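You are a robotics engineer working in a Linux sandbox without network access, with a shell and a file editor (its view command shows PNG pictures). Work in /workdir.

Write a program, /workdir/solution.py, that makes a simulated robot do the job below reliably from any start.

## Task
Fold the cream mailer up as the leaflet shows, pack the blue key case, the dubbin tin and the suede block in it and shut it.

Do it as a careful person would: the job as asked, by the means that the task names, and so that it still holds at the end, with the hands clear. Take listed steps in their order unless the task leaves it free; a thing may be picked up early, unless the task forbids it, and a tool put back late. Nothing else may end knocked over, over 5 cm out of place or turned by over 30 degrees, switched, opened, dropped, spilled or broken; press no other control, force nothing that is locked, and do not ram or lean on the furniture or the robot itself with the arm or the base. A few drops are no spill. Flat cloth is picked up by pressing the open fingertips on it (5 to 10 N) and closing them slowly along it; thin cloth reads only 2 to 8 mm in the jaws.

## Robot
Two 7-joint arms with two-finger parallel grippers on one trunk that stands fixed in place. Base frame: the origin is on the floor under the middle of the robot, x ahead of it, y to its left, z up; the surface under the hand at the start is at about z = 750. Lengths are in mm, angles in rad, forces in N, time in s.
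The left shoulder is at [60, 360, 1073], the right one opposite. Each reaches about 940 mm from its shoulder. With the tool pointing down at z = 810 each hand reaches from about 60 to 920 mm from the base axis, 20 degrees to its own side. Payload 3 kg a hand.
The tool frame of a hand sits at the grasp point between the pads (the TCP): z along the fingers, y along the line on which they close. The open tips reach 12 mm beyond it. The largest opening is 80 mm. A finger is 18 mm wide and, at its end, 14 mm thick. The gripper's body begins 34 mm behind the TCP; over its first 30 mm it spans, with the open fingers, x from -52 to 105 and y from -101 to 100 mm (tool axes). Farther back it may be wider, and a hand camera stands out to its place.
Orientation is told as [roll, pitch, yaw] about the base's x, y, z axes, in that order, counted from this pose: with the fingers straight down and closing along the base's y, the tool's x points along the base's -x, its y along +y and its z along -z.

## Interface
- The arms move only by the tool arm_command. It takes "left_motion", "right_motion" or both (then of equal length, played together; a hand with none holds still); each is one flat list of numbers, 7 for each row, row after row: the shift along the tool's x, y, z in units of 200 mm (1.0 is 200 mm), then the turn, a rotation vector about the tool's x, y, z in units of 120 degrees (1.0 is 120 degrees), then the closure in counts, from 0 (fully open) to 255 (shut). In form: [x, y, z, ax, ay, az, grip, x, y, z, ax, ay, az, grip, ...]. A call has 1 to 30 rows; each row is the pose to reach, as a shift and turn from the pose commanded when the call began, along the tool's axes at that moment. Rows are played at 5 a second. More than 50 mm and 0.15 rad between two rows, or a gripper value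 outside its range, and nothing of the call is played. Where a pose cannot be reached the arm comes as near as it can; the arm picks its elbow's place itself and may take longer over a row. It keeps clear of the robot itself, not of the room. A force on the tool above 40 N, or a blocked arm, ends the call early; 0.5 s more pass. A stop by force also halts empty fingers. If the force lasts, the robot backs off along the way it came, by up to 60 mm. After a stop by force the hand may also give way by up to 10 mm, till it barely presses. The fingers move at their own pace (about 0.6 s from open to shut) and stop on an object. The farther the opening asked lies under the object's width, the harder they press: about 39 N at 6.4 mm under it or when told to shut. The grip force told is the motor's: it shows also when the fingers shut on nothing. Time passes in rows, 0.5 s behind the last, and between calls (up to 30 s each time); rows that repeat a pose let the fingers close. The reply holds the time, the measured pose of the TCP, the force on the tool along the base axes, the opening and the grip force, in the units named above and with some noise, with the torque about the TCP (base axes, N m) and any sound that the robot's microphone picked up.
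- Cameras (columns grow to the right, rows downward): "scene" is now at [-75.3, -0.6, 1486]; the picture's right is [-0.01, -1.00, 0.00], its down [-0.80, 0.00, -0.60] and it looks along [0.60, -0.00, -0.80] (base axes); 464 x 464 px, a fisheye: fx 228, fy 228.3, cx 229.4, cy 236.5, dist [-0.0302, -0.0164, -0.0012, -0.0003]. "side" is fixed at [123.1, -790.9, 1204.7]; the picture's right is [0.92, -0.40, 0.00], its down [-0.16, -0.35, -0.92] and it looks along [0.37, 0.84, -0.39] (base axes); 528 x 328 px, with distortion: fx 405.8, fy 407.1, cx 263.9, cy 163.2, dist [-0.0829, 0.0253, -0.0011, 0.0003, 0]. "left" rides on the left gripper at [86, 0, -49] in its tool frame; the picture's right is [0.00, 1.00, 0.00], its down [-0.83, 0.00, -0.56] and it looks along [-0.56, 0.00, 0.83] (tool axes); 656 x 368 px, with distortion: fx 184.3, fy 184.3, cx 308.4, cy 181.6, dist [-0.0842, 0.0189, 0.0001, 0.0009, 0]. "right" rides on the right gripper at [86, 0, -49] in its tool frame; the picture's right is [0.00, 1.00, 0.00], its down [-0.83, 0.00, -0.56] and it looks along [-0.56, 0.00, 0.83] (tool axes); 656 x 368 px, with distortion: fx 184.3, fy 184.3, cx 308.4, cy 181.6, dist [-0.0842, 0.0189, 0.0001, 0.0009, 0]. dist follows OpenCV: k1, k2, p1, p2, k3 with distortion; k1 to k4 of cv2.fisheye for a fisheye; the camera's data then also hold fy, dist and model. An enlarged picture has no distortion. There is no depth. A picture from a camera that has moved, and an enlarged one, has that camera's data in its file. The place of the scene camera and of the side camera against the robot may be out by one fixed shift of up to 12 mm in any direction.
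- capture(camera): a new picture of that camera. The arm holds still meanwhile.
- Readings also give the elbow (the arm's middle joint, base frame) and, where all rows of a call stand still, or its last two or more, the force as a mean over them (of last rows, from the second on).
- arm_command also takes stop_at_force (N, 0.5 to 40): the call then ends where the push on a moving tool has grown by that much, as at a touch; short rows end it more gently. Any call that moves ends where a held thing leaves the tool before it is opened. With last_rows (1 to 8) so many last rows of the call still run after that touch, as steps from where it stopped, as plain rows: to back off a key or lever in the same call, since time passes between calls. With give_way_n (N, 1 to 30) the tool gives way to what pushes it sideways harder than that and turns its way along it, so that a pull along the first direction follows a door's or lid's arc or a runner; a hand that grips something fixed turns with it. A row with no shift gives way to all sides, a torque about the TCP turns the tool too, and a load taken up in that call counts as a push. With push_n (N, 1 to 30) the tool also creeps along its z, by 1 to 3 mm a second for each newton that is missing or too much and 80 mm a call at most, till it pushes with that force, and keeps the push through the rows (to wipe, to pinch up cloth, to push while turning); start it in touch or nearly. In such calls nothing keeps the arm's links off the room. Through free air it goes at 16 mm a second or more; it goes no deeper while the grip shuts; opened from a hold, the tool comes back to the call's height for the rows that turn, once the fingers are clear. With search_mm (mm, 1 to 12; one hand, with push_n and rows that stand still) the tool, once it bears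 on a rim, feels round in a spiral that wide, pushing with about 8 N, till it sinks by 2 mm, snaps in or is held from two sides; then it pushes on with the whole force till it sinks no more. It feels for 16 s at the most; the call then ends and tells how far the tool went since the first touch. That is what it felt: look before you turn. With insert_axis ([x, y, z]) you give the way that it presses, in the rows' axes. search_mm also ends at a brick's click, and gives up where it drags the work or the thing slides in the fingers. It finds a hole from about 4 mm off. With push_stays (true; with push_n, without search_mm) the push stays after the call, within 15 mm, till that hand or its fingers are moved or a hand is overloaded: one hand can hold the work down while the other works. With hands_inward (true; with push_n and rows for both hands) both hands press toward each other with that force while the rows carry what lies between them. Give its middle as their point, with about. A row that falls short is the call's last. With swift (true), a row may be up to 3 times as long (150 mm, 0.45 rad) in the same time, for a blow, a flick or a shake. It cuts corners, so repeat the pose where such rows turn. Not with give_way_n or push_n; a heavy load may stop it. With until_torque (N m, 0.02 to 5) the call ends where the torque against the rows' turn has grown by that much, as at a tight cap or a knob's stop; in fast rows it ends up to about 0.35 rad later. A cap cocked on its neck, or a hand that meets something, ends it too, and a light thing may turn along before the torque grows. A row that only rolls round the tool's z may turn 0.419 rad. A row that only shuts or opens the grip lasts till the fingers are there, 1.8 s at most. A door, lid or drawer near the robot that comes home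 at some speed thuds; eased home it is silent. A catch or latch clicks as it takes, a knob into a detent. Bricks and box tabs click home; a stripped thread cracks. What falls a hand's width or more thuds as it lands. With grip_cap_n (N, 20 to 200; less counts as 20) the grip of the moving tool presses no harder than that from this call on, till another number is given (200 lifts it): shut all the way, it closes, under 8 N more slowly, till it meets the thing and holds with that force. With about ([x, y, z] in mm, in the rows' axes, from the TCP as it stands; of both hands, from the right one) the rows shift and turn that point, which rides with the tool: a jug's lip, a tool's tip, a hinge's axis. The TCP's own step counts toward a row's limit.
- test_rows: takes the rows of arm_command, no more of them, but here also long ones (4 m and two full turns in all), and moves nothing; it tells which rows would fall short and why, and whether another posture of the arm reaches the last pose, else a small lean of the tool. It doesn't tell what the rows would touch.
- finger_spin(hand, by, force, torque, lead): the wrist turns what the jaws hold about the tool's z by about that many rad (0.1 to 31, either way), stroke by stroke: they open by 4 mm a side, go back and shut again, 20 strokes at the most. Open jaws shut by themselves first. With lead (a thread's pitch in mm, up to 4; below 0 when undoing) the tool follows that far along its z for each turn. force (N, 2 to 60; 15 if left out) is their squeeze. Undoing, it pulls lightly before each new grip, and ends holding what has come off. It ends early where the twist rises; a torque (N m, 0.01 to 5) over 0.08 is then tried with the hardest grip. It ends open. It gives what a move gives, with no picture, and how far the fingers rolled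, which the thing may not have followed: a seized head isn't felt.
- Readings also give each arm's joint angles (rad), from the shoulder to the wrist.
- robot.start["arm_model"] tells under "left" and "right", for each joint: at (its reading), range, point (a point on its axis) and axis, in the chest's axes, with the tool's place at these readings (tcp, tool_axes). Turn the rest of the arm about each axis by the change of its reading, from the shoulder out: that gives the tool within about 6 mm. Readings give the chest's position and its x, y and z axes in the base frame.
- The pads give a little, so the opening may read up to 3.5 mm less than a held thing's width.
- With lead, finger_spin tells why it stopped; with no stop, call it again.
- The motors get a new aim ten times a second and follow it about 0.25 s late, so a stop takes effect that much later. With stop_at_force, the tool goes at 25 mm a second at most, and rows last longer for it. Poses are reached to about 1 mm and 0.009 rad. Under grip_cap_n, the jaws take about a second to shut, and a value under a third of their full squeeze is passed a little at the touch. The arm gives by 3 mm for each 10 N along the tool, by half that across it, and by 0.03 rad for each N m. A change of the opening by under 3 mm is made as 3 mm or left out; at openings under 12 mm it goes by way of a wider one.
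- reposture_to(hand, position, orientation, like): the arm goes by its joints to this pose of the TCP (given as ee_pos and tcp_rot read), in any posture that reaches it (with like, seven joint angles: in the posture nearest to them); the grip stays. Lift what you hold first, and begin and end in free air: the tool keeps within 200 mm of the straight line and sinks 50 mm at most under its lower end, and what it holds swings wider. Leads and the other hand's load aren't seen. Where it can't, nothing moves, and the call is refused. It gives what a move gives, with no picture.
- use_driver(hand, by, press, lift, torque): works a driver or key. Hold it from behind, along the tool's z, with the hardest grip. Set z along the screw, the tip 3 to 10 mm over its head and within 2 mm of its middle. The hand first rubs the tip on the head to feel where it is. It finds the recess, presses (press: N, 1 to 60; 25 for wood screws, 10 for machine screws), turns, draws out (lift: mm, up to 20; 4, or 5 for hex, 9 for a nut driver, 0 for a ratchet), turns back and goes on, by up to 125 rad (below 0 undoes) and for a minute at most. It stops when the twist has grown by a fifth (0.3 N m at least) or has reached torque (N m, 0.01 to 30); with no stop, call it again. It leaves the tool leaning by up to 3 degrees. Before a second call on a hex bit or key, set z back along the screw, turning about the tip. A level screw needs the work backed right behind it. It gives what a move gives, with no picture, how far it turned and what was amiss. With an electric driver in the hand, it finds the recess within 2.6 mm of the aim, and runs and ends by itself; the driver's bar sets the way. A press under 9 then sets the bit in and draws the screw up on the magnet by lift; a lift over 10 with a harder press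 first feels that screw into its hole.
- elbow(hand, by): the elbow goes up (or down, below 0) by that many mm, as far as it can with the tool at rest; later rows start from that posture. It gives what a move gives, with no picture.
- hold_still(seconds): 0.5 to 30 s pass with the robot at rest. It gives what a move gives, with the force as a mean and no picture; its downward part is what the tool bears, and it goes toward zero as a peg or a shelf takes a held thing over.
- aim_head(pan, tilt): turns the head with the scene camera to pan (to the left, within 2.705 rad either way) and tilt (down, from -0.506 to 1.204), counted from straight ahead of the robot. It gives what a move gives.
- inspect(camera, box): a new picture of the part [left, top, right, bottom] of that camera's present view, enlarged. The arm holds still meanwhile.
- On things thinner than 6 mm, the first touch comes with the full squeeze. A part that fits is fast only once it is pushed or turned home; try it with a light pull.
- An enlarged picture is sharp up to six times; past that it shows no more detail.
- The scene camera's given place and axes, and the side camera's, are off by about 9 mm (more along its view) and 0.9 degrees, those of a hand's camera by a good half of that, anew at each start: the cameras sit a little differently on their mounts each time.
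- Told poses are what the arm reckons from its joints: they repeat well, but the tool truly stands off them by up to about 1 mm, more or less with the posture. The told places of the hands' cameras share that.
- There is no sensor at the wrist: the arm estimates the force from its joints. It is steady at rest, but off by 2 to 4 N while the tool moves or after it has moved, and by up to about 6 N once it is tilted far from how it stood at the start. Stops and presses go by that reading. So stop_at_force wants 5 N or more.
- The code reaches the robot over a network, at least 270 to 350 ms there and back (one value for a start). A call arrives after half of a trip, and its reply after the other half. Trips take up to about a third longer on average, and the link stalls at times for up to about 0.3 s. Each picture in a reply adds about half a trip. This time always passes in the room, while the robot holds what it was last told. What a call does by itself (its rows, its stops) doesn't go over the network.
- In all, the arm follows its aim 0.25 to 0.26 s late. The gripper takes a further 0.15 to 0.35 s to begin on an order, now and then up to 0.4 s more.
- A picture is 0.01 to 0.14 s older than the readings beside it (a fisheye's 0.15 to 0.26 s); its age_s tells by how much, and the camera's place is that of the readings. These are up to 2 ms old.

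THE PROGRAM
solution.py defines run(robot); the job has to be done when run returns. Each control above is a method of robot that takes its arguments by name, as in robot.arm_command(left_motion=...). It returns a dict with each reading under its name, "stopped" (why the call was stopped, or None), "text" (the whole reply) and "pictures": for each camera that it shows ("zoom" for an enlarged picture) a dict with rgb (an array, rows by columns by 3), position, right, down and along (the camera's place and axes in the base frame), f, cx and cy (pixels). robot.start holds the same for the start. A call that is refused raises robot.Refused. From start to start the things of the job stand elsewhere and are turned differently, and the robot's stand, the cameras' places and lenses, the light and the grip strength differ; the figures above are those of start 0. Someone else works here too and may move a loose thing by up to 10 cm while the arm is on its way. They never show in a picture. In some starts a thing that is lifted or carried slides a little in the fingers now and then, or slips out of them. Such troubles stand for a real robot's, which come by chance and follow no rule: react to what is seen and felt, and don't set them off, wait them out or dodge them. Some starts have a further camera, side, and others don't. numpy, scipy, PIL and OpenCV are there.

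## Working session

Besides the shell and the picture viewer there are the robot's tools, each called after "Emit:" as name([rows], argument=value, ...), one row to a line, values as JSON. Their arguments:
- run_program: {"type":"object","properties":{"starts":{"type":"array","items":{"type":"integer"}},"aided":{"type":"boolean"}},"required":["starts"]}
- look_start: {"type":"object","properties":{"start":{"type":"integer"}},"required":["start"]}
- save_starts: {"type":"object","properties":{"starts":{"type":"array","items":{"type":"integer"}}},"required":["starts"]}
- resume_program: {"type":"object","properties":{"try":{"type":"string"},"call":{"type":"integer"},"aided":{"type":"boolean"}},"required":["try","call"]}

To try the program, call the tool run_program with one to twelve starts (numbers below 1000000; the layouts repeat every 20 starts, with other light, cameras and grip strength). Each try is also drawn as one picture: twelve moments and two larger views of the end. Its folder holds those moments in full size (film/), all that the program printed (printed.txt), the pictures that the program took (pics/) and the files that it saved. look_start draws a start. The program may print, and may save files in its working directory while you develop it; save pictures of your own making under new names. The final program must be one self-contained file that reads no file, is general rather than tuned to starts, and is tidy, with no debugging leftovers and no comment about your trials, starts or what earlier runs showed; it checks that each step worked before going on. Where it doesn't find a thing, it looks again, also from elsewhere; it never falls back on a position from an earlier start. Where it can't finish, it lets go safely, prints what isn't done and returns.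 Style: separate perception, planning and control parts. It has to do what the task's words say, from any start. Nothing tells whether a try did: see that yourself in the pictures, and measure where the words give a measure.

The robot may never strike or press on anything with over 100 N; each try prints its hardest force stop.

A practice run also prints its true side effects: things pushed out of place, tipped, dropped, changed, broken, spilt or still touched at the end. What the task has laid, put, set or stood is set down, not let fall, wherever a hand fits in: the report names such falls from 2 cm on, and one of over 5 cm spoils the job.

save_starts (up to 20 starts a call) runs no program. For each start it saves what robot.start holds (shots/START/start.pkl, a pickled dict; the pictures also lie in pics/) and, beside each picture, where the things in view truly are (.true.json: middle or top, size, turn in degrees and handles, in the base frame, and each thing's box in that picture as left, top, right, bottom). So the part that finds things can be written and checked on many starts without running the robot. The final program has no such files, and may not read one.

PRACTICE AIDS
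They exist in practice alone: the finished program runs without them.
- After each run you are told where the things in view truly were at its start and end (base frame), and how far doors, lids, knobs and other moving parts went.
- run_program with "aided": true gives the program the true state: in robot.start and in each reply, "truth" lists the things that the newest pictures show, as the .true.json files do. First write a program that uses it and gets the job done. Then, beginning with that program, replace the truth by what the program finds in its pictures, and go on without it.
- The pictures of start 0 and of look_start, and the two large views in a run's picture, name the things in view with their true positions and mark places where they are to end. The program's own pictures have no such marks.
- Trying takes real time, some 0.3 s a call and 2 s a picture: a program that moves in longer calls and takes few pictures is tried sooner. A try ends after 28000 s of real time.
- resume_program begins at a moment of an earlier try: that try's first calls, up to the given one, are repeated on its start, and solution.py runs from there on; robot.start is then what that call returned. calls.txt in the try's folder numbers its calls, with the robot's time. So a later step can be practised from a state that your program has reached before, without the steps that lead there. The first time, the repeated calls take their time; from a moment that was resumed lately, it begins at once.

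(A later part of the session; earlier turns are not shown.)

Emit:
run_program(starts=[100,121,142,163,184,205,226,247,268,289,310,331])

```text
start 100: the program ran to its end; ended at 979 s after 438 calls; force stops 1, the hardest at 40 N; side effects: none; picture: runs/068_start100/film.png
truly, at the start (base frame, mm): cream mailer middle [408.0, 44.0, 751.0], turned -112.0 degrees; blue key case middle [676.0, 262.0, 758.0], turned 77.0 degrees; cream mailer inside top [412.0, 42.0, 753.0], turned -112.0 degrees; dubbin tin middle [428.0, -261.0, 758.0], turned 13.0 degrees; suede block middle [553.0, -365.0, 758.0], turned -113.0 degrees; cream mailer left lid wing middle [608.0, 74.0, 751.0], turned to 0.0 degrees (shut 90.0, open 0.0); cream mailer left back ear middle [531.0, 117.0, 751.0], turned to 0.0 degrees (shut 90.0, open 0.0); cream mailer left inner wall middle [481.0, 220.0, 751.0], turned to 0.0 degrees (shut 90.0, open 0.0); cream mailer left wall top middle [468.0, 189.0, 751.0], turned to 0.0 degrees (shut 90.0, open 0.0); cream mailer left outer wall middle [455.0, 158.0, 751.0], turned to -0.0 degrees (shut 90.0, open 0.0); leaflet middle [773.0, -80.0, 895.0], turned -101.0 degrees; cream mailer lid middle [567.0, -22.0, 751.0], turned to -0.0 degrees (shut 90.0, open 0.0); cream mailer back wall middle [489.0, 10.0, 751.0], turned to -0.0 degrees (shut 90.0, open 0.0); cream mailer right lid wing middle [528.0, -119.0, 751.0], turned to 0.0 degrees (shut 90.0, open 0.0); cream mailer tuck flap middle [643.0, -53.0, 751.0], turned to -0.0 degrees (shut 90.0, open 0.0); cream mailer left front ear middle [373.0, 182.0, 751.0], turned to -0.0 degrees (shut 90.0, open 0.0)
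truly, at the end (base frame, mm): cream mailer middle [471.0, 5.0, 751.0], turned -94.0 degrees; blue key case middle [478.0, 47.0, 761.0], turned 177.0 degrees; cream mailer inside top [475.0, 4.0, 753.0], turned -94.0 degrees; dubbin tin middle [471.0, -33.0, 761.0], turned 3.0 degrees; suede block middle [479.0, 5.0, 761.0], turned 178.0 degrees; cream mailer left wall top middle [477.0, 95.0, 813.0], turned to 90.1 degrees (shut 90.0, open 0.0); cream mailer right wall top middle [466.0, -85.0, 813.0], turned to 90.1 degrees (shut 90.0, open 0.0); cream mailer left outer wall middle [478.0, 98.0, 782.0], turned to 89.5 degrees (shut 90.0, open 0.0); cream mailer left lid wing middle [478.0, 83.0, 789.0], turned to 99.3 degrees (shut 90.0, open 0.0); cream mailer left front ear middle [446.0, 97.0, 781.0], turned to 89.5 degrees (shut 90.0, open 0.0); cream mailer left inner wall middle [477.0, 91.0, 783.0], turned to 89.2 degrees (shut 90.0, open 0.0); cream mailer right outer wall middle [465.0, -89.0, 782.0], turned to 89.5 degrees (shut 90.0, open 0.0); cream mailer left back ear middle [509.0, 92.0, 781.0], turned to 89.5 degrees (shut 90.0, open 0.0); cream mailer right back ear middle [497.0, -87.0, 781.0], turned to 89.5 degrees (shut 90.0, open 0.0); cream mailer right lid wing middle [468.0, -72.0, 789.0], turned to 103.2 degrees (shut 90.0, open 0.0); cream mailer right inner wall middle [466.0, -82.0, 783.0], turned to 89.2 degrees (shut 90.0, open 0.0)
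truly, parts that move: cream mailer left lid wing turns from 90 (shut) to 0 (open) degrees: 0 at the start, 0 to 172 on the way, 99.3 at the end; cream mailer left back ear turns from 90 (shut) to 0 (open) degrees: 0 at the start, -20.1 to 152 on the way, 89.5 at the end; cream mailer left inner wall turns from 90 (shut) to 0 (open) degrees: 0 at the start, 0 to 107.9 on the way, 89.2 at the end; cream mailer left wall top turns from 90 (shut) to 0 (open) degrees: 0 at the start, -0.2 to 90.8 on the way, 90.1 at the end; cream mailer left outer wall turns from 90 (shut) to 0 (open) degrees: -0 at the start, -0 to 90.4 on the way, 89.5 at the end; cream mailer lid turns from 90 (shut) to 0 (open) degrees: -0 at the start, -1.9 to 91.5 on the way, 91.4 at the end; cream mailer back wall turns from 90 (shut) to 0 (open) degrees: -0 at the start, -0.1 to 146.1 on the way, 90.1 at the end; cream mailer right lid wing turns from 90 (shut) to 0 (open) degrees: 0 at the start, 0 to 172 on the way, 103.2 at the end
The mailer is folded, packed and shut.

start 121: the program ran to its end; ended at 1012 s after 480 calls; force stops 2, the hardest at 41 N; side effects: none; picture: runs/068_start121/film.png
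truly, at the start (base frame, mm): cream mailer middle [434.0, -136.0, 751.0], turned -63.0 degrees; blue key case middle [533.0, 226.0, 758.0], turned -9.0 degrees; cream mailer inside top [438.0, -134.0, 753.0], turned -63.0 degrees; dubbin tin middle [625.0, -308.0, 758.0], turned 59.0 degrees; suede block middle [712.0, -278.0, 758.0], turned 34.0 degrees; cream mailer left back ear middle [458.0, 5.0, 751.0], turned to 0.0 degrees (shut 90.0, open 0.0); cream mailer left lid wing middle [541.0, 36.0, 751.0], turned to 0.0 degrees (shut 90.0, open 0.0); cream mailer right inner wall middle [522.0, -306.0, 751.0], turned to 0.0 degrees (shut 90.0, open 0.0); cream mailer left wall top middle [362.0, 4.0, 751.0], turned to 0.0 degrees (shut 90.0, open 0.0); cream mailer left inner wall middle [347.0, 34.0, 751.0], turned to 0.0 degrees (shut 90.0, open 0.0); cream mailer left outer wall middle [378.0, -26.0, 751.0], turned to -0.0 degrees (shut 90.0, open 0.0); cream mailer right wall top middle [506.0, -277.0, 751.0], turned to 0.0 degrees (shut 90.0, open 0.0); cream mailer right front ear middle [411.0, -278.0, 751.0], turned to -0.0 degrees (shut 90.0, open 0.0); cream mailer lid middle [588.0, -58.0, 751.0], turned to -0.0 degrees (shut 90.0, open 0.0); cream mailer right outer wall middle [491.0, -247.0, 751.0], turned to -0.0 degrees (shut 90.0, open 0.0); cream mailer back wall middle [512.0, -96.0, 751.0], turned to -0.0 degrees (shut 90.0, open 0.0)
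truly, at the end (base frame, mm): cream mailer middle [500.0, 9.0, 751.0], turned -91.0 degrees; blue key case middle [503.0, 54.0, 761.0], turned 1.0 degrees; cream mailer inside top [504.0, 9.0, 753.0], turned -91.0 degrees; dubbin tin middle [506.0, -30.0, 761.0], turned 47.0 degrees; suede block middle [509.0, 10.0, 761.0], turned 0.0 degrees; cream mailer left wall top middle [502.0, 99.0, 812.0], turned to 90.5 degrees (shut 90.0, open 0.0); cream mailer right wall top middle [499.0, -81.0, 813.0], turned to 83.6 degrees (shut 90.0, open 0.0); cream mailer left outer wall middle [502.0, 103.0, 782.0], turned to 89.5 degrees (shut 90.0, open 0.0); cream mailer left lid wing middle [503.0, 88.0, 789.0], turned to 98.6 degrees (shut 90.0, open 0.0); cream mailer left front ear middle [470.0, 100.0, 781.0], turned to 89.5 degrees (shut 90.0, open 0.0); cream mailer left inner wall middle [502.0, 95.0, 782.0], turned to 88.8 degrees (shut 90.0, open 0.0); cream mailer left back ear middle [533.0, 99.0, 781.0], turned to 89.5 degrees (shut 90.0, open 0.0); cream mailer right outer wall middle [499.0, -85.0, 782.0], turned to 89.6 degrees (shut 90.0, open 0.0); cream mailer right inner wall middle [499.0, -77.0, 783.0], turned to 95.6 degrees (shut 90.0, open 0.0); cream mailer right lid wing middle [500.0, -68.0, 789.0], turned to 103.2 degrees (shut 90.0, open 0.0); cream mailer right front ear middle [467.0, -81.0, 781.0], turned to 89.5 degrees (shut 90.0, open 0.0)
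truly, parts that move: cream mailer left back ear turns from 90 (shut) to 0 (open) degrees: 0 at the start, -17.5 to 150.3 on the way, 89.5 at the end; cream mailer left lid wing turns from 90 (shut) to 0 (open) degrees: 0 at the start, 0 to 172 on the way, 98.6 at the end; cream mailer right inner wall turns from 90 (shut) to 0 (open) degrees: 0 at the start, 0 to 117.2 on the way, 95.6 at the end; cream mailer left wall top turns from 90 (shut) to 0 (open) degrees: 0 at the start, -0.2 to 90.9 on the way, 90.5 at the end; cream mailer left inner wall turns from 90 (shut) to 0 (open) degrees: 0 at the start, 0 to 110.7 on the way, 88.8 at the end; cream mailer left outer wall turns from 90 (shut) to 0 (open) degrees: -0 at the start, -0 to 90.4 on the way, 89.5 at the end; cream mailer right wall top turns from 90 (shut) to 0 (open) degrees: 0 at the start, -0.1 to 84.9 on the way, 83.6 at the end; cream mailer right front ear turns from 90 (shut) to 0 (open) degrees: -0 at the start, -12 to 162.9 on the way, 89.5 at the end
The mailer is folded, packed and shut.

start 142: the program ran to its end; ended at 972 s after 446 calls; force stops 1, the hardest at 40 N; side effects: none; picture: runs/068_start142/film.png
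truly, at the start (base frame, mm): cream mailer middle [419.0, 71.0, 751.0], turned -57.0 degrees; blue key case middle [455.0, 370.0, 758.0], turned -143.0 degrees; cream mailer inside top [423.0, 74.0, 753.0], turned -57.0 degrees; dubbin tin middle [631.0, -185.0, 758.0], turned -42.0 degrees; suede block middle [429.0, -212.0, 758.0], turned -159.0 degrees; cream mailer left lid wing middle [506.0, 254.0, 751.0], turned to 0.0 degrees (shut 90.0, open 0.0); cream mailer tuck flap middle [631.0, 211.0, 751.0], turned to -0.0 degrees (shut 90.0, open 0.0); cream mailer lid middle [563.0, 166.0, 751.0], turned to -0.0 degrees (shut 90.0, open 0.0); cream mailer left back ear middle [428.0, 215.0, 751.0], turned to 0.0 degrees (shut 90.0, open 0.0); cream mailer back wall middle [492.0, 119.0, 751.0], turned to -0.0 degrees (shut 90.0, open 0.0); leaflet middle [788.0, 22.0, 895.0], turned -93.0 degrees; cream mailer right inner wall middle [524.0, -88.0, 751.0], turned to 0.0 degrees (shut 90.0, open 0.0); cream mailer right lid wing middle [621.0, 79.0, 751.0], turned to 0.0 degrees (shut 90.0, open 0.0); cream mailer right wall top middle [506.0, -60.0, 751.0], turned to 0.0 degrees (shut 90.0, open 0.0); cream mailer left outer wall middle [351.0, 175.0, 751.0], turned to -0.0 degrees (shut 90.0, open 0.0); cream mailer left wall top middle [332.0, 203.0, 751.0], turned to 0.0 degrees (shut 90.0, open 0.0)
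truly, at the end (base frame, mm): cream mailer middle [492.0, 5.0, 751.0], turned -93.0 degrees; blue key case middle [495.0, 48.0, 761.0], turned -3.0 degrees; cream mailer inside top [496.0, 5.0, 753.0], turned -93.0 degrees; dubbin tin middle [493.0, -35.0, 761.0], turned -34.0 degrees; suede block middle [497.0, 5.0, 761.0], turned 176.0 degrees; cream mailer left wall top middle [497.0, 95.0, 813.0], turned to 89.8 degrees (shut 90.0, open 0.0); cream mailer right wall top middle [486.0, -85.0, 812.0], turned to 90.6 degrees (shut 90.0, open 0.0); cream mailer left outer wall middle [497.0, 99.0, 782.0], turned to 89.5 degrees (shut 90.0, open 0.0); cream mailer left lid wing middle [498.0, 84.0, 789.0], turned to 97.8 degrees (shut 90.0, open 0.0); cream mailer left front ear middle [465.0, 97.0, 781.0], turned to 89.5 degrees (shut 90.0, open 0.0); cream mailer left inner wall middle [497.0, 91.0, 783.0], turned to 89.5 degrees (shut 90.0, open 0.0); cream mailer right outer wall middle [486.0, -88.0, 782.0], turned to 89.5 degrees (shut 90.0, open 0.0); cream mailer left back ear middle [529.0, 93.0, 781.0], turned to 89.5 degrees (shut 90.0, open 0.0); cream mailer right lid wing middle [489.0, -72.0, 789.0], turned to 103.2 degrees (shut 90.0, open 0.0); cream mailer right inner wall middle [487.0, -81.0, 782.0], turned to 88.7 degrees (shut 90.0, open 0.0); cream mailer right back ear middle [518.0, -87.0, 781.0], turned to 89.5 degrees (shut 90.0, open 0.0)
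truly, parts that move: cream mailer left lid wing turns from 90 (shut) to 0 (open) degrees: 0 at the start, 0 to 172 on the way, 97.8 at the end; cream mailer tuck flap turns from 90 (shut) to 0 (open) degrees: -0 at the start, -0 to 116 on the way, 88.1 at the end; cream mailer lid turns from 90 (shut) to 0 (open) degrees: -0 at the start, -1.9 to 91.5 on the way, 91.4 at the end; cream mailer left back ear turns from 90 (shut) to 0 (open) degrees: 0 at the start, -19.7 to 151.6 on the way, 89.5 at the end; cream mailer back wall turns from 90 (shut) to 0 (open) degrees: -0 at the start, -0.1 to 146 on the way, 89.8 at the end; cream mailer right inner wall turns from 90 (shut) to 0 (open) degrees: 0 at the start, 0 to 110.4 on the way, 88.7 at the end; cream mailer right lid wing turns from 90 (shut) to 0 (open) degrees: 0 at the start, 0 to 172 on the way, 103.2 at the end; cream mailer right wall top turns from 90 (shut) to 0 (open) degrees: 0 at the start, -0.1 to 91.8 on the way, 90.6 at the end
The mailer is folded, packed and shut.

start 163: the program ran to its end; ended at 1104 s after 519 calls; force stops 1, the hardest at 40 N; side effects: none; picture: runs/068_start163/film.png
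truly, at the start (base frame, mm): cream mailer middle [492.0, 108.0, 751.0], turned -52.0 degrees; blue key case middle [667.0, 376.0, 758.0], turned 166.0 degrees; cream mailer inside top [495.0, 110.0, 753.0], turned -52.0 degrees; dubbin tin middle [491.0, -146.0, 758.0], turned 54.0 degrees; suede block middle [702.0, -169.0, 758.0], turned 7.0 degrees; cream mailer left lid wing middle [563.0, 297.0, 751.0], turned to 0.0 degrees (shut 90.0, open 0.0); cream mailer left back ear middle [488.0, 251.0, 751.0], turned to 0.0 degrees (shut 90.0, open 0.0); cream mailer lid middle [627.0, 215.0, 751.0], turned to -0.0 degrees (shut 90.0, open 0.0); cream mailer back wall middle [560.0, 162.0, 751.0], turned to -0.0 degrees (shut 90.0, open 0.0); cream mailer tuck flap middle [691.0, 265.0, 751.0], turned to -0.0 degrees (shut 90.0, open 0.0); cream mailer left outer wall middle [415.0, 205.0, 751.0], turned to -0.0 degrees (shut 90.0, open 0.0); cream mailer left wall top middle [394.0, 231.0, 751.0], turned to 0.0 degrees (shut 90.0, open 0.0); cream mailer left inner wall middle [373.0, 258.0, 751.0], turned to 0.0 degrees (shut 90.0, open 0.0); cream mailer right lid wing middle [693.0, 133.0, 751.0], turned to 0.0 degrees (shut 90.0, open 0.0); cream mailer right back ear middle [630.0, 71.0, 751.0], turned to 0.0 degrees (shut 90.0, open 0.0); cream mailer left front ear middle [354.0, 145.0, 751.0], turned to -0.0 degrees (shut 90.0, open 0.0)
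truly, at the end (base frame, mm): cream mailer middle [494.0, 104.0, 751.0], turned -92.0 degrees; blue key case middle [498.0, 149.0, 761.0], turned -179.0 degrees; cream mailer inside top [498.0, 104.0, 753.0], turned -92.0 degrees; dubbin tin middle [500.0, 64.0, 761.0], turned 48.0 degrees; suede block middle [500.0, 103.0, 761.0], turned -1.0 degrees; cream mailer left wall top middle [497.0, 194.0, 813.0], turned to 90.2 degrees (shut 90.0, open 0.0); cream mailer left lid wing middle [498.0, 182.0, 789.0], turned to 100.0 degrees (shut 90.0, open 0.0); cream mailer left outer wall middle [497.0, 197.0, 782.0], turned to 89.5 degrees (shut 90.0, open 0.0); cream mailer left inner wall middle [497.0, 190.0, 782.0], turned to 89.1 degrees (shut 90.0, open 0.0); cream mailer left front ear middle [465.0, 195.0, 781.0], turned to 89.5 degrees (shut 90.0, open 0.0); cream mailer left back ear middle [528.0, 193.0, 781.0], turned to 89.5 degrees (shut 90.0, open 0.0); cream mailer lid middle [496.0, 104.0, 811.0], turned to 91.4 degrees (shut 90.0, open 0.0); cream mailer tuck flap middle [441.0, 105.0, 783.0], turned to 88.1 degrees (shut 90.0, open 0.0); cream mailer front wall middle [438.0, 105.0, 782.0], turned to 89.4 degrees (shut 90.0, open 0.0); cream mailer back wall middle [551.0, 102.0, 782.0], turned to 90.0 degrees (shut 90.0, open 0.0); cream mailer right wall top middle [492.0, 14.0, 813.0], turned to 89.9 degrees (shut 90.0, open 0.0)
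truly, parts that move: cream mailer left lid wing turns from 90 (shut) to 0 (open) degrees: 0 at the start, 0 to 171.4 on the way, 100 at the end; cream mailer left back ear turns from 90 (shut) to 0 (open) degrees: 0 at the start, -19.2 to 150.4 on the way, 89.5 at the end; cream mailer lid turns from 90 (shut) to 0 (open) degrees: -0 at the start, -2.1 to 91.5 on the way, 91.4 at the end; cream mailer back wall turns from 90 (shut) to 0 (open) degrees: -0 at the start, -0.2 to 145.7 on the way, 90 at the end; cream mailer tuck flap turns from 90 (shut) to 0 (open) degrees: -0 at the start, -0 to 115.7 on the way, 88.1 at the end; cream mailer left outer wall turns from 90 (shut) to 0 (open) degrees: -0 at the start, -0.1 to 90.2 on the way, 89.5 at the end; cream mailer left wall top turns from 90 (shut) to 0 (open) degrees: 0 at the start, -0.2 to 90.9 on the way, 90.2 at the end; cream mailer left inner wall turns from 90 (shut) to 0 (open) degrees: 0 at the start, 0 to 107.7 on the way, 89.1 at the end
The mailer is folded, packed and shut.

start 184: the program ran to its end; ended at 1042 s after 472 calls; force stops 1, the hardest at 40 N; side effects: none; picture: runs/068_start184/film.png
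truly, at the start (base frame, mm): cream mailer middle [497.0, 30.0, 751.0], turned -178.0 degrees; blue key case middle [624.0, 351.0, 758.0], turned 118.0 degrees; cream mailer inside top [497.0, 26.0, 753.0], turned -178.0 degrees; dubbin tin middle [708.0, -251.0, 758.0], turned -173.0 degrees; suede block middle [307.0, -217.0, 758.0], turned 91.0 degrees; cream mailer front wall middle [494.0, 117.0, 751.0], turned to 0.0 degrees (shut 90.0, open 0.0); cream mailer left front ear middle [609.0, 119.0, 751.0], turned to -0.0 degrees (shut 90.0, open 0.0); cream mailer left outer wall middle [621.0, 34.0, 751.0], turned to -0.0 degrees (shut 90.0, open 0.0); cream mailer tuck flap middle [503.0, -224.0, 751.0], turned to -0.0 degrees (shut 90.0, open 0.0); cream mailer right front ear middle [379.0, 113.0, 751.0], turned to -0.0 degrees (shut 90.0, open 0.0); cream mailer left wall top middle [654.0, 35.0, 751.0], turned to 0.0 degrees (shut 90.0, open 0.0); leaflet middle [814.0, 124.0, 895.0], turned -88.0 degrees; cream mailer lid middle [501.0, -142.0, 751.0], turned to -0.0 degrees (shut 90.0, open 0.0); cream mailer left lid wing middle [606.0, -140.0, 751.0], turned to 0.0 degrees (shut 90.0, open 0.0); cream mailer left inner wall middle [688.0, 35.0, 751.0], turned to 0.0 degrees (shut 90.0, open 0.0); cream mailer right outer wall middle [373.0, 27.0, 751.0], turned to -0.0 degrees (shut 90.0, open 0.0)
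truly, at the end (base frame, mm): cream mailer middle [494.0, 13.0, 751.0], turned -94.0 degrees; blue key case middle [498.0, 54.0, 761.0], turned 177.0 degrees; cream mailer inside top [498.0, 12.0, 753.0], turned -94.0 degrees; dubbin tin middle [494.0, -29.0, 761.0], turned -172.0 degrees; suede block middle [500.0, 13.0, 761.0], turned -3.0 degrees; cream mailer left wall top middle [500.0, 103.0, 812.0], turned to 91.6 degrees (shut 90.0, open 0.0); cream mailer right wall top middle [489.0, -77.0, 812.0], turned to 91.0 degrees (shut 90.0, open 0.0); cream mailer left outer wall middle [500.0, 106.0, 782.0], turned to 89.5 degrees (shut 90.0, open 0.0); cream mailer left lid wing middle [501.0, 91.0, 789.0], turned to 97.6 degrees (shut 90.0, open 0.0); cream mailer left front ear middle [468.0, 105.0, 781.0], turned to 89.5 degrees (shut 90.0, open 0.0); cream mailer left inner wall middle [500.0, 99.0, 782.0], turned to 87.7 degrees (shut 90.0, open 0.0); cream mailer left back ear middle [531.0, 101.0, 781.0], turned to 89.5 degrees (shut 90.0, open 0.0); cream mailer right outer wall middle [488.0, -81.0, 782.0], turned to 89.5 degrees (shut 90.0, open 0.0); cream mailer right lid wing middle [491.0, -64.0, 789.0], turned to 103.2 degrees (shut 90.0, open 0.0); cream mailer right inner wall middle [489.0, -74.0, 782.0], turned to 88.4 degrees (shut 90.0, open 0.0); cream mailer right back ear middle [520.0, -79.0, 781.0], turned to 89.5 degrees (shut 90.0, open 0.0)
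truly, parts that move: cream mailer front wall turns from 90 (shut) to 0 (open) degrees: 0 at the start, 0 to 143.1 on the way, 89.5 at the end; cream mailer left front ear turns from 90 (shut) to 0 (open) degrees: -0 at the start, -11.9 to 163.5 on the way, 89.5 at the end; cream mailer left outer wall turns from 90 (shut) to 0 (open) degrees: -0 at the start, -0 to 89.9 on the way, 89.5 at the end; cream mailer tuck flap turns from 90 (shut) to 0 (open) degrees: -0 at the start, -0 to 116 on the way, 88.1 at the end; cream mailer right front ear turns from 90 (shut) to 0 (open) degrees: -0 at the start, -11.9 to 163.7 on the way, 89.5 at the end; cream mailer left wall top turns from 90 (shut) to 0 (open) degrees: 0 at the start, -0.2 to 92.5 on the way, 91.6 at the end; cream mailer lid turns from 90 (shut) to 0 (open) degrees: -0 at the start, -1.8 to 91.5 on the way, 91.4 at the end; cream mailer left lid wing turns from 90 (shut) to 0 (open) degrees: 0 at the start, 0 to 172 on the way, 97.6 at the end
The mailer is folded, packed and shut.

start 205: the program ran to its end; ended at 937 s after 425 calls; force stops 0; side effects: none; picture: runs/068_start205/film.png
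truly, at the start (base frame, mm): cream mailer middle [406.0, -7.0, 751.0], turned -66.0 degrees; blue key case middle [642.0, 331.0, 758.0], turned 67.0 degrees; cream mailer inside top [409.0, -6.0, 753.0], turned -66.0 degrees; dubbin tin middle [427.0, -274.0, 758.0], turned -68.0 degrees; suede block middle [632.0, -260.0, 758.0], turned 167.0 degrees; leaflet middle [779.0, 173.0, 895.0], turned -90.0 degrees; cream mailer right inner wall middle [483.0, -182.0, 751.0], turned to 0.0 degrees (shut 90.0, open 0.0); cream mailer left lid wing middle [521.0, 159.0, 751.0], turned to 0.0 degrees (shut 90.0, open 0.0); cream mailer right wall top middle [470.0, -151.0, 751.0], turned to 0.0 degrees (shut 90.0, open 0.0); cream mailer left back ear middle [437.0, 133.0, 751.0], turned to 0.0 degrees (shut 90.0, open 0.0); cream mailer right outer wall middle [456.0, -121.0, 751.0], turned to -0.0 degrees (shut 90.0, open 0.0); cream mailer tuck flap middle [638.0, 96.0, 751.0], turned to -0.0 degrees (shut 90.0, open 0.0); cream mailer lid middle [563.0, 63.0, 751.0], turned to -0.0 degrees (shut 90.0, open 0.0); cream mailer right front ear middle [374.0, -147.0, 751.0], turned to -0.0 degrees (shut 90.0, open 0.0); cream mailer right back ear middle [531.0, -77.0, 751.0], turned to 0.0 degrees (shut 90.0, open 0.0); cream mailer back wall middle [485.0, 28.0, 751.0], turned to -0.0 degrees (shut 90.0, open 0.0)
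truly, at the end (base frame, mm): cream mailer middle [495.0, 5.0, 751.0], turned -90.0 degrees; blue key case middle [497.0, 49.0, 761.0], turned -179.0 degrees; cream mailer inside top [499.0, 5.0, 753.0], turned -90.0 degrees; dubbin tin middle [501.0, -35.0, 761.0], turned -103.0 degrees; suede block middle [500.0, 5.0, 761.0], turned -179.0 degrees; cream mailer left wall top middle [496.0, 95.0, 813.0], turned to 89.8 degrees (shut 90.0, open 0.0); cream mailer right wall top middle [495.0, -85.0, 813.0], turned to 88.2 degrees (shut 90.0, open 0.0); cream mailer left outer wall middle [496.0, 99.0, 782.0], turned to 89.5 degrees (shut 90.0, open 0.0); cream mailer left lid wing middle [497.0, 83.0, 789.0], turned to 100.8 degrees (shut 90.0, open 0.0); cream mailer left front ear middle [464.0, 95.0, 781.0], turned to 89.5 degrees (shut 90.0, open 0.0); cream mailer left inner wall middle [496.0, 91.0, 783.0], turned to 89.5 degrees (shut 90.0, open 0.0); cream mailer right outer wall middle [494.0, -88.0, 782.0], turned to 89.5 degrees (shut 90.0, open 0.0); cream mailer left back ear middle [528.0, 95.0, 781.0], turned to 89.5 degrees (shut 90.0, open 0.0); cream mailer right lid wing middle [496.0, -72.0, 789.0], turned to 102.8 degrees (shut 90.0, open 0.0); cream mailer right front ear middle [463.0, -85.0, 781.0], turned to 89.5 degrees (shut 90.0, open 0.0); cream mailer right inner wall middle [495.0, -81.0, 783.0], turned to 91.1 degrees (shut 90.0, open 0.0)
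truly, parts that move: cream mailer right inner wall turns from 90 (shut) to 0 (open) degrees: 0 at the start, 0 to 109.2 on the way, 91.1 at the end; cream mailer left lid wing turns from 90 (shut) to 0 (open) degrees: 0 at the start, 0 to 172 on the way, 100.8 at the end; cream mailer right wall top turns from 90 (shut) to 0 (open) degrees: 0 at the start, -0.1 to 90 on the way, 88.2 at the end; cream mailer left back ear turns from 90 (shut) to 0 (open) degrees: 0 at the start, -19.3 to 151.9 on the way, 89.5 at the end; cream mailer right outer wall turns from 90 (shut) to 0 (open) degrees: -0 at the start, -0 to 90.4 on the way, 89.5 at the end; cream mailer tuck flap turns from 90 (shut) to 0 (open) degrees: -0 at the start, -0 to 115.6 on the way, 88.1 at the end; cream mailer lid turns from 90 (shut) to 0 (open) degrees: -0 at the start, -1.8 to 91.5 on the way, 91.4 at the end; cream mailer right front ear turns from 90 (shut) to 0 (open) degrees: -0 at the start, -20.8 to 163.6 on the way, 89.5 at the end
The mailer is folded, packed and shut.

start 226: the program ran to its end; ended at 1039 s after 504 calls; force stops 0; side effects: none; picture: runs/068_start226/film.png
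truly, at the start (base frame, mm): cream mailer middle [421.0, 49.0, 751.0], turned -79.0 degrees; blue key case middle [502.0, 341.0, 758.0], turned -62.0 degrees; cream mailer inside top [424.0, 50.0, 753.0], turned -79.0 degrees; dubbin tin middle [621.0, -203.0, 758.0], turned 161.0 degrees; suede block middle [747.0, -97.0, 758.0], turned -19.0 degrees; cream mailer right inner wall middle [457.0, -139.0, 751.0], turned to 0.0 degrees (shut 90.0, open 0.0); cream mailer right back ear middle [526.0, -47.0, 751.0], turned to 0.0 degrees (shut 90.0, open 0.0); cream mailer right lid wing middle [610.0, -21.0, 751.0], turned to 0.0 degrees (shut 90.0, open 0.0); cream mailer left back ear middle [483.0, 178.0, 751.0], turned to 0.0 degrees (shut 90.0, open 0.0); cream mailer left inner wall middle [384.0, 237.0, 751.0], turned to 0.0 degrees (shut 90.0, open 0.0); cream mailer left wall top middle [391.0, 204.0, 751.0], turned to 0.0 degrees (shut 90.0, open 0.0); cream mailer right wall top middle [450.0, -106.0, 751.0], turned to 0.0 degrees (shut 90.0, open 0.0); cream mailer left lid wing middle [571.0, 185.0, 751.0], turned to 0.0 degrees (shut 90.0, open 0.0); cream mailer left outer wall middle [397.0, 171.0, 751.0], turned to -0.0 degrees (shut 90.0, open 0.0); cream mailer right outer wall middle [444.0, -73.0, 751.0], turned to -0.0 degrees (shut 90.0, open 0.0); cream mailer left front ear middle [315.0, 146.0, 751.0], turned to -0.0 degrees (shut 90.0, open 0.0)
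truly, at the end (base frame, mm): cream mailer middle [499.0, 50.0, 751.0], turned -89.0 degrees; blue key case middle [501.0, 91.0, 761.0], turned 1.0 degrees; cream mailer inside top [503.0, 50.0, 753.0], turned -89.0 degrees; dubbin tin middle [504.0, 10.0, 761.0], turned 164.0 degrees; suede block middle [504.0, 51.0, 761.0], turned -178.0 degrees; cream mailer left wall top middle [497.0, 140.0, 812.0], turned to 90.5 degrees (shut 90.0, open 0.0); cream mailer left lid wing middle [499.0, 129.0, 789.0], turned to 97.5 degrees (shut 90.0, open 0.0); cream mailer left outer wall middle [497.0, 144.0, 782.0], turned to 89.5 degrees (shut 90.0, open 0.0); cream mailer left inner wall middle [497.0, 137.0, 782.0], turned to 88.8 degrees (shut 90.0, open 0.0); cream mailer left front ear middle [465.0, 140.0, 781.0], turned to 89.5 degrees (shut 90.0, open 0.0); cream mailer left back ear middle [528.0, 141.0, 781.0], turned to 89.5 degrees (shut 90.0, open 0.0); cream mailer lid middle [500.0, 50.0, 811.0], turned to 91.4 degrees (shut 90.0, open 0.0); cream mailer right wall top middle [501.0, -40.0, 813.0], turned to 88.1 degrees (shut 90.0, open 0.0); leaflet middle [795.0, 175.0, 895.0], turned -94.0 degrees; cream mailer tuck flap middle [446.0, 49.0, 783.0], turned to 88.1 degrees (shut 90.0, open 0.0); cream mailer front wall middle [442.0, 49.0, 782.0], turned to 89.4 degrees (shut 90.0, open 0.0)
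truly, parts that move: cream mailer right inner wall turns from 90 (shut) to 0 (open) degrees: 0 at the start, 0 to 114.8 on the way, 91.2 at the end; cream mailer right back ear turns from 90 (shut) to 0 (open) degrees: 0 at the start, -19.2 to 151.3 on the way, 89.5 at the end; cream mailer right lid wing turns from 90 (shut) to 0 (open) degrees: 0 at the start, 0 to 172 on the way, 102.9 at the end; cream mailer left back ear turns from 90 (shut) to 0 (open) degrees: 0 at the start, -19.2 to 149.9 on the way, 89.5 at the end; cream mailer left inner wall turns from 90 (shut) to 0 (open) degrees: 0 at the start, 0 to 108.9 on the way, 88.8 at the end; cream mailer left wall top turns from 90 (shut) to 0 (open) degrees: 0 at the start, -0.2 to 91.1 on the way, 90.5 at the end; cream mailer right wall top turns from 90 (shut) to 0 (open) degrees: 0 at the start, -0.1 to 90.1 on the way, 88.1 at the end; cream mailer left lid wing turns from 90 (shut) to 0 (open) degrees: 0 at the start, 0 to 172 on the way, 97.5 at the end
The mailer is folded, packed and shut.

start 247: the program ran to its end; ended at 1442 s after 684 calls; force stops 7, the hardest at 46 N; side effects: none; picture: runs/068_start247/film.png
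truly, at the start (base frame, mm): cream mailer middle [464.0, -6.0, 751.0], turned -105.0 degrees; blue key case middle [643.0, 181.0, 758.0], turned 70.0 degrees; cream mailer inside top [468.0, -7.0, 753.0], turned -105.0 degrees; dubbin tin middle [640.0, -297.0, 758.0], turned -144.0 degrees; suede block middle [524.0, -262.0, 758.0], turned -22.0 degrees; cream mailer right inner wall middle [415.0, -191.0, 751.0], turned to 0.0 degrees (shut 90.0, open 0.0); cream mailer right back ear middle [517.0, -140.0, 751.0], turned to 0.0 degrees (shut 90.0, open 0.0); cream mailer right wall top middle [424.0, -159.0, 751.0], turned to 0.0 degrees (shut 90.0, open 0.0); cream mailer right lid wing middle [605.0, -152.0, 751.0], turned to 0.0 degrees (shut 90.0, open 0.0); cream mailer right outer wall middle [432.0, -126.0, 751.0], turned to -0.0 degrees (shut 90.0, open 0.0); cream mailer left wall top middle [505.0, 146.0, 751.0], turned to 0.0 degrees (shut 90.0, open 0.0); cream mailer left inner wall middle [514.0, 178.0, 751.0], turned to 0.0 degrees (shut 90.0, open 0.0); cream mailer left outer wall middle [497.0, 113.0, 751.0], turned to -0.0 degrees (shut 90.0, open 0.0); cream mailer left front ear middle [411.0, 127.0, 751.0], turned to -0.0 degrees (shut 90.0, open 0.0); cream mailer left back ear middle [577.0, 82.0, 751.0], turned to 0.0 degrees (shut 90.0, open 0.0); cream mailer right front ear middle [352.0, -95.0, 751.0], turned to -0.0 degrees (shut 90.0, open 0.0)
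truly, at the end (base frame, mm): cream mailer middle [490.0, -14.0, 751.0], turned -83.0 degrees; blue key case middle [645.0, 279.0, 758.0], turned -180.0 degrees; cream mailer inside top [494.0, -14.0, 753.0], turned -83.0 degrees; dubbin tin middle [640.0, -297.0, 758.0], turned -144.0 degrees; suede block middle [526.0, -281.0, 758.0], turned -1.0 degrees
truly, parts that move: cream mailer right inner wall turns from 90 (shut) to 0 (open) degrees: 0 at the start, 0 to 120.9 on the way, 91.5 at the end; cream mailer right back ear turns from 90 (shut) to 0 (open) degrees: 0 at the start, -17.2 to 148.9 on the way, 89.5 at the end; cream mailer right wall top turns from 90 (shut) to 0 (open) degrees: 0 at the start, -0.1 to 90.1 on the way, 87.8 at the end; cream mailer right lid wing turns from 90 (shut) to 0 (open) degrees: 0 at the start, 0 to 0.2 on the way, 0.1 at the end; cream mailer right outer wall turns from 90 (shut) to 0 (open) degrees: -0 at the start, -0 to 92 on the way, 89.5 at the end; cream mailer left wall top turns from 90 (shut) to 0 (open) degrees: 0 at the start, -0.2 to 49.1 on the way, 46.4 at the end; cream mailer left inner wall turns from 90 (shut) to 0 (open) degrees: 0 at the start, -1.4 to 13.8 on the way, 1.2 at the end; cream mailer left outer wall turns from 90 (shut) to 0 (open) degrees: -0 at the start, -1.1 to 11.6 on the way, 0 at the end
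Stopped: the left wall stays flat. Not done: roll the left wall over, pack the things, turn the left wing in, shut the lid.

start 268: the program ran to its end; ended at 1163 s after 526 calls; force stops 1, the hardest at 40 N; side effects: none; picture: runs/068_start268/film.png
truly, at the start (base frame, mm): cream mailer middle [489.0, 45.0, 751.0], turned -97.0 degrees; blue key case middle [472.0, 361.0, 758.0], turned 169.0 degrees; cream mailer inside top [493.0, 45.0, 753.0], turned -97.0 degrees; dubbin tin middle [385.0, -218.0, 758.0], turned -51.0 degrees; suede block middle [678.0, -237.0, 758.0], turned -14.0 degrees; cream mailer left outer wall middle [503.0, 168.0, 751.0], turned to -0.0 degrees (shut 90.0, open 0.0); cream mailer left wall top middle [507.0, 202.0, 751.0], turned to 0.0 degrees (shut 90.0, open 0.0); cream mailer left inner wall middle [511.0, 235.0, 751.0], turned to 0.0 degrees (shut 90.0, open 0.0); cream mailer left front ear middle [417.0, 169.0, 751.0], turned to -0.0 degrees (shut 90.0, open 0.0); cream mailer left back ear middle [587.0, 149.0, 751.0], turned to 0.0 degrees (shut 90.0, open 0.0); cream mailer front wall middle [403.0, 55.0, 751.0], turned to 0.0 degrees (shut 90.0, open 0.0); cream mailer back wall middle [576.0, 35.0, 751.0], turned to -0.0 degrees (shut 90.0, open 0.0); cream mailer left lid wing middle [673.0, 129.0, 751.0], turned to 0.0 degrees (shut 90.0, open 0.0); cream mailer lid middle [660.0, 25.0, 751.0], turned to -0.0 degrees (shut 90.0, open 0.0); cream mailer right inner wall middle [467.0, -145.0, 751.0], turned to 0.0 degrees (shut 90.0, open 0.0); cream mailer right wall top middle [471.0, -112.0, 751.0], turned to 0.0 degrees (shut 90.0, open 0.0)
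truly, at the end (base frame, mm): cream mailer middle [494.0, 10.0, 751.0], turned -93.0 degrees; blue key case middle [497.0, 55.0, 761.0], turned 178.0 degrees; cream mailer inside top [498.0, 10.0, 753.0], turned -93.0 degrees; dubbin tin middle [496.0, -32.0, 761.0], turned 9.0 degrees; suede block middle [501.0, 12.0, 761.0], turned -2.0 degrees; cream mailer left wall top middle [498.0, 100.0, 813.0], turned to 90.3 degrees (shut 90.0, open 0.0); cream mailer right wall top middle [490.0, -80.0, 812.0], turned to 92.0 degrees (shut 90.0, open 0.0); cream mailer left outer wall middle [499.0, 103.0, 782.0], turned to 89.5 degrees (shut 90.0, open 0.0); cream mailer left lid wing middle [499.0, 88.0, 789.0], turned to 100.1 degrees (shut 90.0, open 0.0); cream mailer left front ear middle [467.0, 102.0, 781.0], turned to 89.5 degrees (shut 90.0, open 0.0); cream mailer left inner wall middle [498.0, 96.0, 782.0], turned to 89.1 degrees (shut 90.0, open 0.0); cream mailer left back ear middle [530.0, 99.0, 781.0], turned to 89.5 degrees (shut 90.0, open 0.0); cream mailer right outer wall middle [490.0, -83.0, 782.0], turned to 89.5 degrees (shut 90.0, open 0.0); cream mailer right lid wing middle [492.0, -67.0, 789.0], turned to 103.2 degrees (shut 90.0, open 0.0); cream mailer right inner wall middle [490.0, -76.0, 782.0], turned to 87.3 degrees (shut 90.0, open 0.0); cream mailer right front ear middle [458.0, -79.0, 781.0], turned to 89.5 degrees (shut 90.0, open 0.0)
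truly, parts that move: cream mailer left outer wall turns from 90 (shut) to 0 (open) degrees: -0 at the start, -0 to 90.4 on the way, 89.5 at the end; cream mailer left wall top turns from 90 (shut) to 0 (open) degrees: 0 at the start, -0.1 to 91.3 on the way, 90.3 at the end; cream mailer left inner wall turns from 90 (shut) to 0 (open) degrees: 0 at the start, 0 to 107.6 on the way, 89.1 at the end; cream mailer left front ear turns from 90 (shut) to 0 (open) degrees: -0 at the start, -18.9 to 163.9 on the way, 89.5 at the end; cream mailer left back ear turns from 90 (shut) to 0 (open) degrees: 0 at the start, -19 to 152.3 on the way, 89.5 at the end; cream mailer front wall turns from 90 (shut) to 0 (open) degrees: 0 at the start, 0 to 145.9 on the way, 89.3 at the end; cream mailer back wall turns from 90 (shut) to 0 (open) degrees: -0 at the start, -0 to 145.6 on the way, 89.8 at the end; cream mailer left lid wing turns from 90 (shut) to 0 (open) degrees: 0 at the start, 0 to 172 on the way, 100.1 at the end
The mailer is folded, packed and shut.

start 289: the program ran to its end; ended at 1091 s after 492 calls; force stops 3, the hardest at 45 N; side effects: none; picture: runs/068_start289/film.png
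truly, at the start (base frame, mm): cream mailer middle [514.0, 137.0, 751.0], turned 147.0 degrees; blue key case middle [490.0, 380.0, 758.0], turned 68.0 degrees; cream mailer inside top [511.0, 133.0, 753.0], turned 147.0 degrees; dubbin tin middle [646.0, -102.0, 758.0], turned -90.0 degrees; suede block middle [573.0, -176.0, 758.0], turned -5.0 degrees; cream mailer left lid wing middle [508.0, -66.0, 751.0], turned to 0.0 degrees (shut 90.0, open 0.0); cream mailer lid middle [420.0, -8.0, 751.0], turned to -0.0 degrees (shut 90.0, open 0.0); cream mailer tuck flap middle [376.0, -77.0, 751.0], turned to -0.0 degrees (shut 90.0, open 0.0); cream mailer left back ear middle [564.0, 2.0, 751.0], turned to 0.0 degrees (shut 90.0, open 0.0); cream mailer back wall middle [466.0, 63.0, 751.0], turned to -0.0 degrees (shut 90.0, open 0.0); cream mailer right lid wing middle [332.0, 48.0, 751.0], turned to 0.0 degrees (shut 90.0, open 0.0); cream mailer left outer wall middle [618.0, 69.0, 751.0], turned to -0.0 degrees (shut 90.0, open 0.0); cream mailer left wall top middle [646.0, 51.0, 751.0], turned to 0.0 degrees (shut 90.0, open 0.0); cream mailer left inner wall middle [674.0, 33.0, 751.0], turned to 0.0 degrees (shut 90.0, open 0.0); cream mailer right front ear middle [463.0, 271.0, 751.0], turned to -0.0 degrees (shut 90.0, open 0.0); cream mailer right back ear middle [371.0, 127.0, 751.0], turned to 0.0 degrees (shut 90.0, open 0.0)
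truly, at the end (base frame, mm): cream mailer middle [500.0, 104.0, 751.0], turned -93.0 degrees; blue key case middle [505.0, 146.0, 761.0], turned 178.0 degrees; cream mailer inside top [504.0, 104.0, 753.0], turned -93.0 degrees; dubbin tin middle [503.0, 64.0, 761.0], turned -91.0 degrees; suede block middle [505.0, 105.0, 761.0], turned -2.0 degrees; cream mailer left wall top middle [505.0, 194.0, 813.0], turned to 89.8 degrees (shut 90.0, open 0.0); cream mailer left lid wing middle [506.0, 182.0, 789.0], turned to 98.1 degrees (shut 90.0, open 0.0); cream mailer left outer wall middle [505.0, 197.0, 782.0], turned to 89.5 degrees (shut 90.0, open 0.0); cream mailer left front ear middle [473.0, 195.0, 781.0], turned to 89.5 degrees (shut 90.0, open 0.0); cream mailer left inner wall middle [504.0, 190.0, 783.0], turned to 89.5 degrees (shut 90.0, open 0.0); cream mailer left back ear middle [536.0, 192.0, 781.0], turned to 89.5 degrees (shut 90.0, open 0.0); cream mailer lid middle [502.0, 104.0, 811.0], turned to 91.4 degrees (shut 90.0, open 0.0); cream mailer tuck flap middle [447.0, 106.0, 783.0], turned to 88.1 degrees (shut 90.0, open 0.0); cream mailer front wall middle [443.0, 107.0, 782.0], turned to 89.3 degrees (shut 90.0, open 0.0); cream mailer back wall middle [557.0, 101.0, 782.0], turned to 89.9 degrees (shut 90.0, open 0.0); cream mailer right wall top middle [496.0, 14.0, 812.0], turned to 92.8 degrees (shut 90.0, open 0.0)
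truly, parts that move: cream mailer left lid wing turns from 90 (shut) to 0 (open) degrees: 0 at the start, 0 to 172 on the way, 98.1 at the end; cream mailer lid turns from 90 (shut) to 0 (open) degrees: -0 at the start, -2 to 91.5 on the way, 91.4 at the end; cream mailer tuck flap turns from 90 (shut) to 0 (open) degrees: -0 at the start, -0 to 115.9 on the way, 88.1 at the end; cream mailer left back ear turns from 90 (shut) to 0 (open) degrees: 0 at the start, -15.7 to 151.7 on the way, 89.5 at the end; cream mailer back wall turns from 90 (shut) to 0 (open) degrees: -0 at the start, -0.1 to 144.3 on the way, 89.9 at the end; cream mailer right lid wing turns from 90 (shut) to 0 (open) degrees: 0 at the start, 0 to 172 on the way, 103.2 at the end; cream mailer left outer wall turns from 90 (shut) to 0 (open) degrees: -0 at the start, -0 to 90.4 on the way, 89.5 at the end; cream mailer left wall top turns from 90 (shut) to 0 (open) degrees: 0 at the start, -0.2 to 90.8 on the way, 89.8 at the end
The mailer is folded, packed and shut.

start 310: the program ran to its end; ended at 1014 s after 464 calls; force stops 0; side effects: none; picture: runs/068_start310/film.png
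truly, at the start (base frame, mm): cream mailer middle [418.0, 13.0, 751.0], turned -121.0 degrees; blue key case middle [618.0, 287.0, 758.0], turned -134.0 degrees; cream mailer inside top [421.0, 11.0, 753.0], turned -121.0 degrees; dubbin tin middle [397.0, -253.0, 758.0], turned 164.0 degrees; suede block middle [597.0, -233.0, 758.0], turned 160.0 degrees; cream mailer left inner wall middle [515.0, 177.0, 751.0], turned to 0.0 degrees (shut 90.0, open 0.0); cream mailer right lid wing middle [514.0, -165.0, 751.0], turned to 0.0 degrees (shut 90.0, open 0.0); cream mailer tuck flap middle [637.0, -117.0, 751.0], turned to -0.0 degrees (shut 90.0, open 0.0); cream mailer left wall top middle [498.0, 149.0, 751.0], turned to 0.0 degrees (shut 90.0, open 0.0); leaflet middle [787.0, -26.0, 895.0], turned -101.0 degrees; cream mailer left outer wall middle [481.0, 120.0, 751.0], turned to -0.0 degrees (shut 90.0, open 0.0); cream mailer lid middle [566.0, -75.0, 751.0], turned to -0.0 degrees (shut 90.0, open 0.0); cream mailer left front ear middle [403.0, 155.0, 751.0], turned to -0.0 degrees (shut 90.0, open 0.0); cream mailer left back ear middle [550.0, 68.0, 751.0], turned to 0.0 degrees (shut 90.0, open 0.0); cream mailer right back ear middle [433.0, -130.0, 751.0], turned to 0.0 degrees (shut 90.0, open 0.0); cream mailer back wall middle [493.0, -32.0, 751.0], turned to -0.0 degrees (shut 90.0, open 0.0)
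truly, at the end (base frame, mm): cream mailer middle [464.0, 12.0, 751.0], turned -88.0 degrees; blue key case middle [464.0, 56.0, 761.0], turned 3.0 degrees; cream mailer inside top [468.0, 13.0, 753.0], turned -88.0 degrees; dubbin tin middle [468.0, -28.0, 761.0], turned 152.0 degrees; suede block middle [469.0, 15.0, 761.0], turned -177.0 degrees; cream mailer left wall top middle [461.0, 103.0, 813.0], turned to 90.4 degrees (shut 90.0, open 0.0); cream mailer right wall top middle [466.0, -78.0, 813.0], turned to 89.6 degrees (shut 90.0, open 0.0); cream mailer left outer wall middle [461.0, 106.0, 782.0], turned to 89.5 degrees (shut 90.0, open 0.0); cream mailer left lid wing middle [463.0, 91.0, 789.0], turned to 98.8 degrees (shut 90.0, open 0.0); cream mailer left back ear middle [492.0, 103.0, 781.0], turned to 89.5 degrees (shut 90.0, open 0.0); cream mailer left inner wall middle [461.0, 99.0, 782.0], turned to 89.0 degrees (shut 90.0, open 0.0); cream mailer left front ear middle [429.0, 102.0, 781.0], turned to 89.5 degrees (shut 90.0, open 0.0); cream mailer right outer wall middle [466.0, -81.0, 782.0], turned to 89.5 degrees (shut 90.0, open 0.0); cream mailer right lid wing middle [467.0, -64.0, 789.0], turned to 103.2 degrees (shut 90.0, open 0.0); cream mailer right inner wall middle [466.0, -74.0, 783.0], turned to 89.7 degrees (shut 90.0, open 0.0); cream mailer right back ear middle [498.0, -77.0, 781.0], turned to 89.5 degrees (shut 90.0, open 0.0)
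truly, parts that move: cream mailer left inner wall turns from 90 (shut) to 0 (open) degrees: 0 at the start, 0 to 109.1 on the way, 89 at the end; cream mailer right lid wing turns from 90 (shut) to 0 (open) degrees: 0 at the start, 0 to 172 on the way, 103.2 at the end; cream mailer tuck flap turns from 90 (shut) to 0 (open) degrees: -0 at the start, -0 to 115.8 on the way, 88.1 at the end; cream mailer left wall top turns from 90 (shut) to 0 (open) degrees: 0 at the start, -0.2 to 99 on the way, 90.4 at the end; cream mailer left outer wall turns from 90 (shut) to 0 (open) degrees: -0 at the start, -0 to 90.5 on the way, 89.5 at the end; cream mailer lid turns from 90 (shut) to 0 (open) degrees: -0 at the start, -1.8 to 91.5 on the way, 91.4 at the end; cream mailer left front ear turns from 90 (shut) to 0 (open) degrees: -0 at the start, -11.4 to 164.1 on the way, 89.5 at the end; cream mailer left back ear turns from 90 (shut) to 0 (open) degrees: 0 at the start, -20.1 to 151.3 on the way, 89.5 at the end
The mailer is folded, packed and shut.

start 331: the program ran to its end; ended at 1022 s after 481 calls; force stops 0; side effects: none; picture: runs/068_start331/film.png
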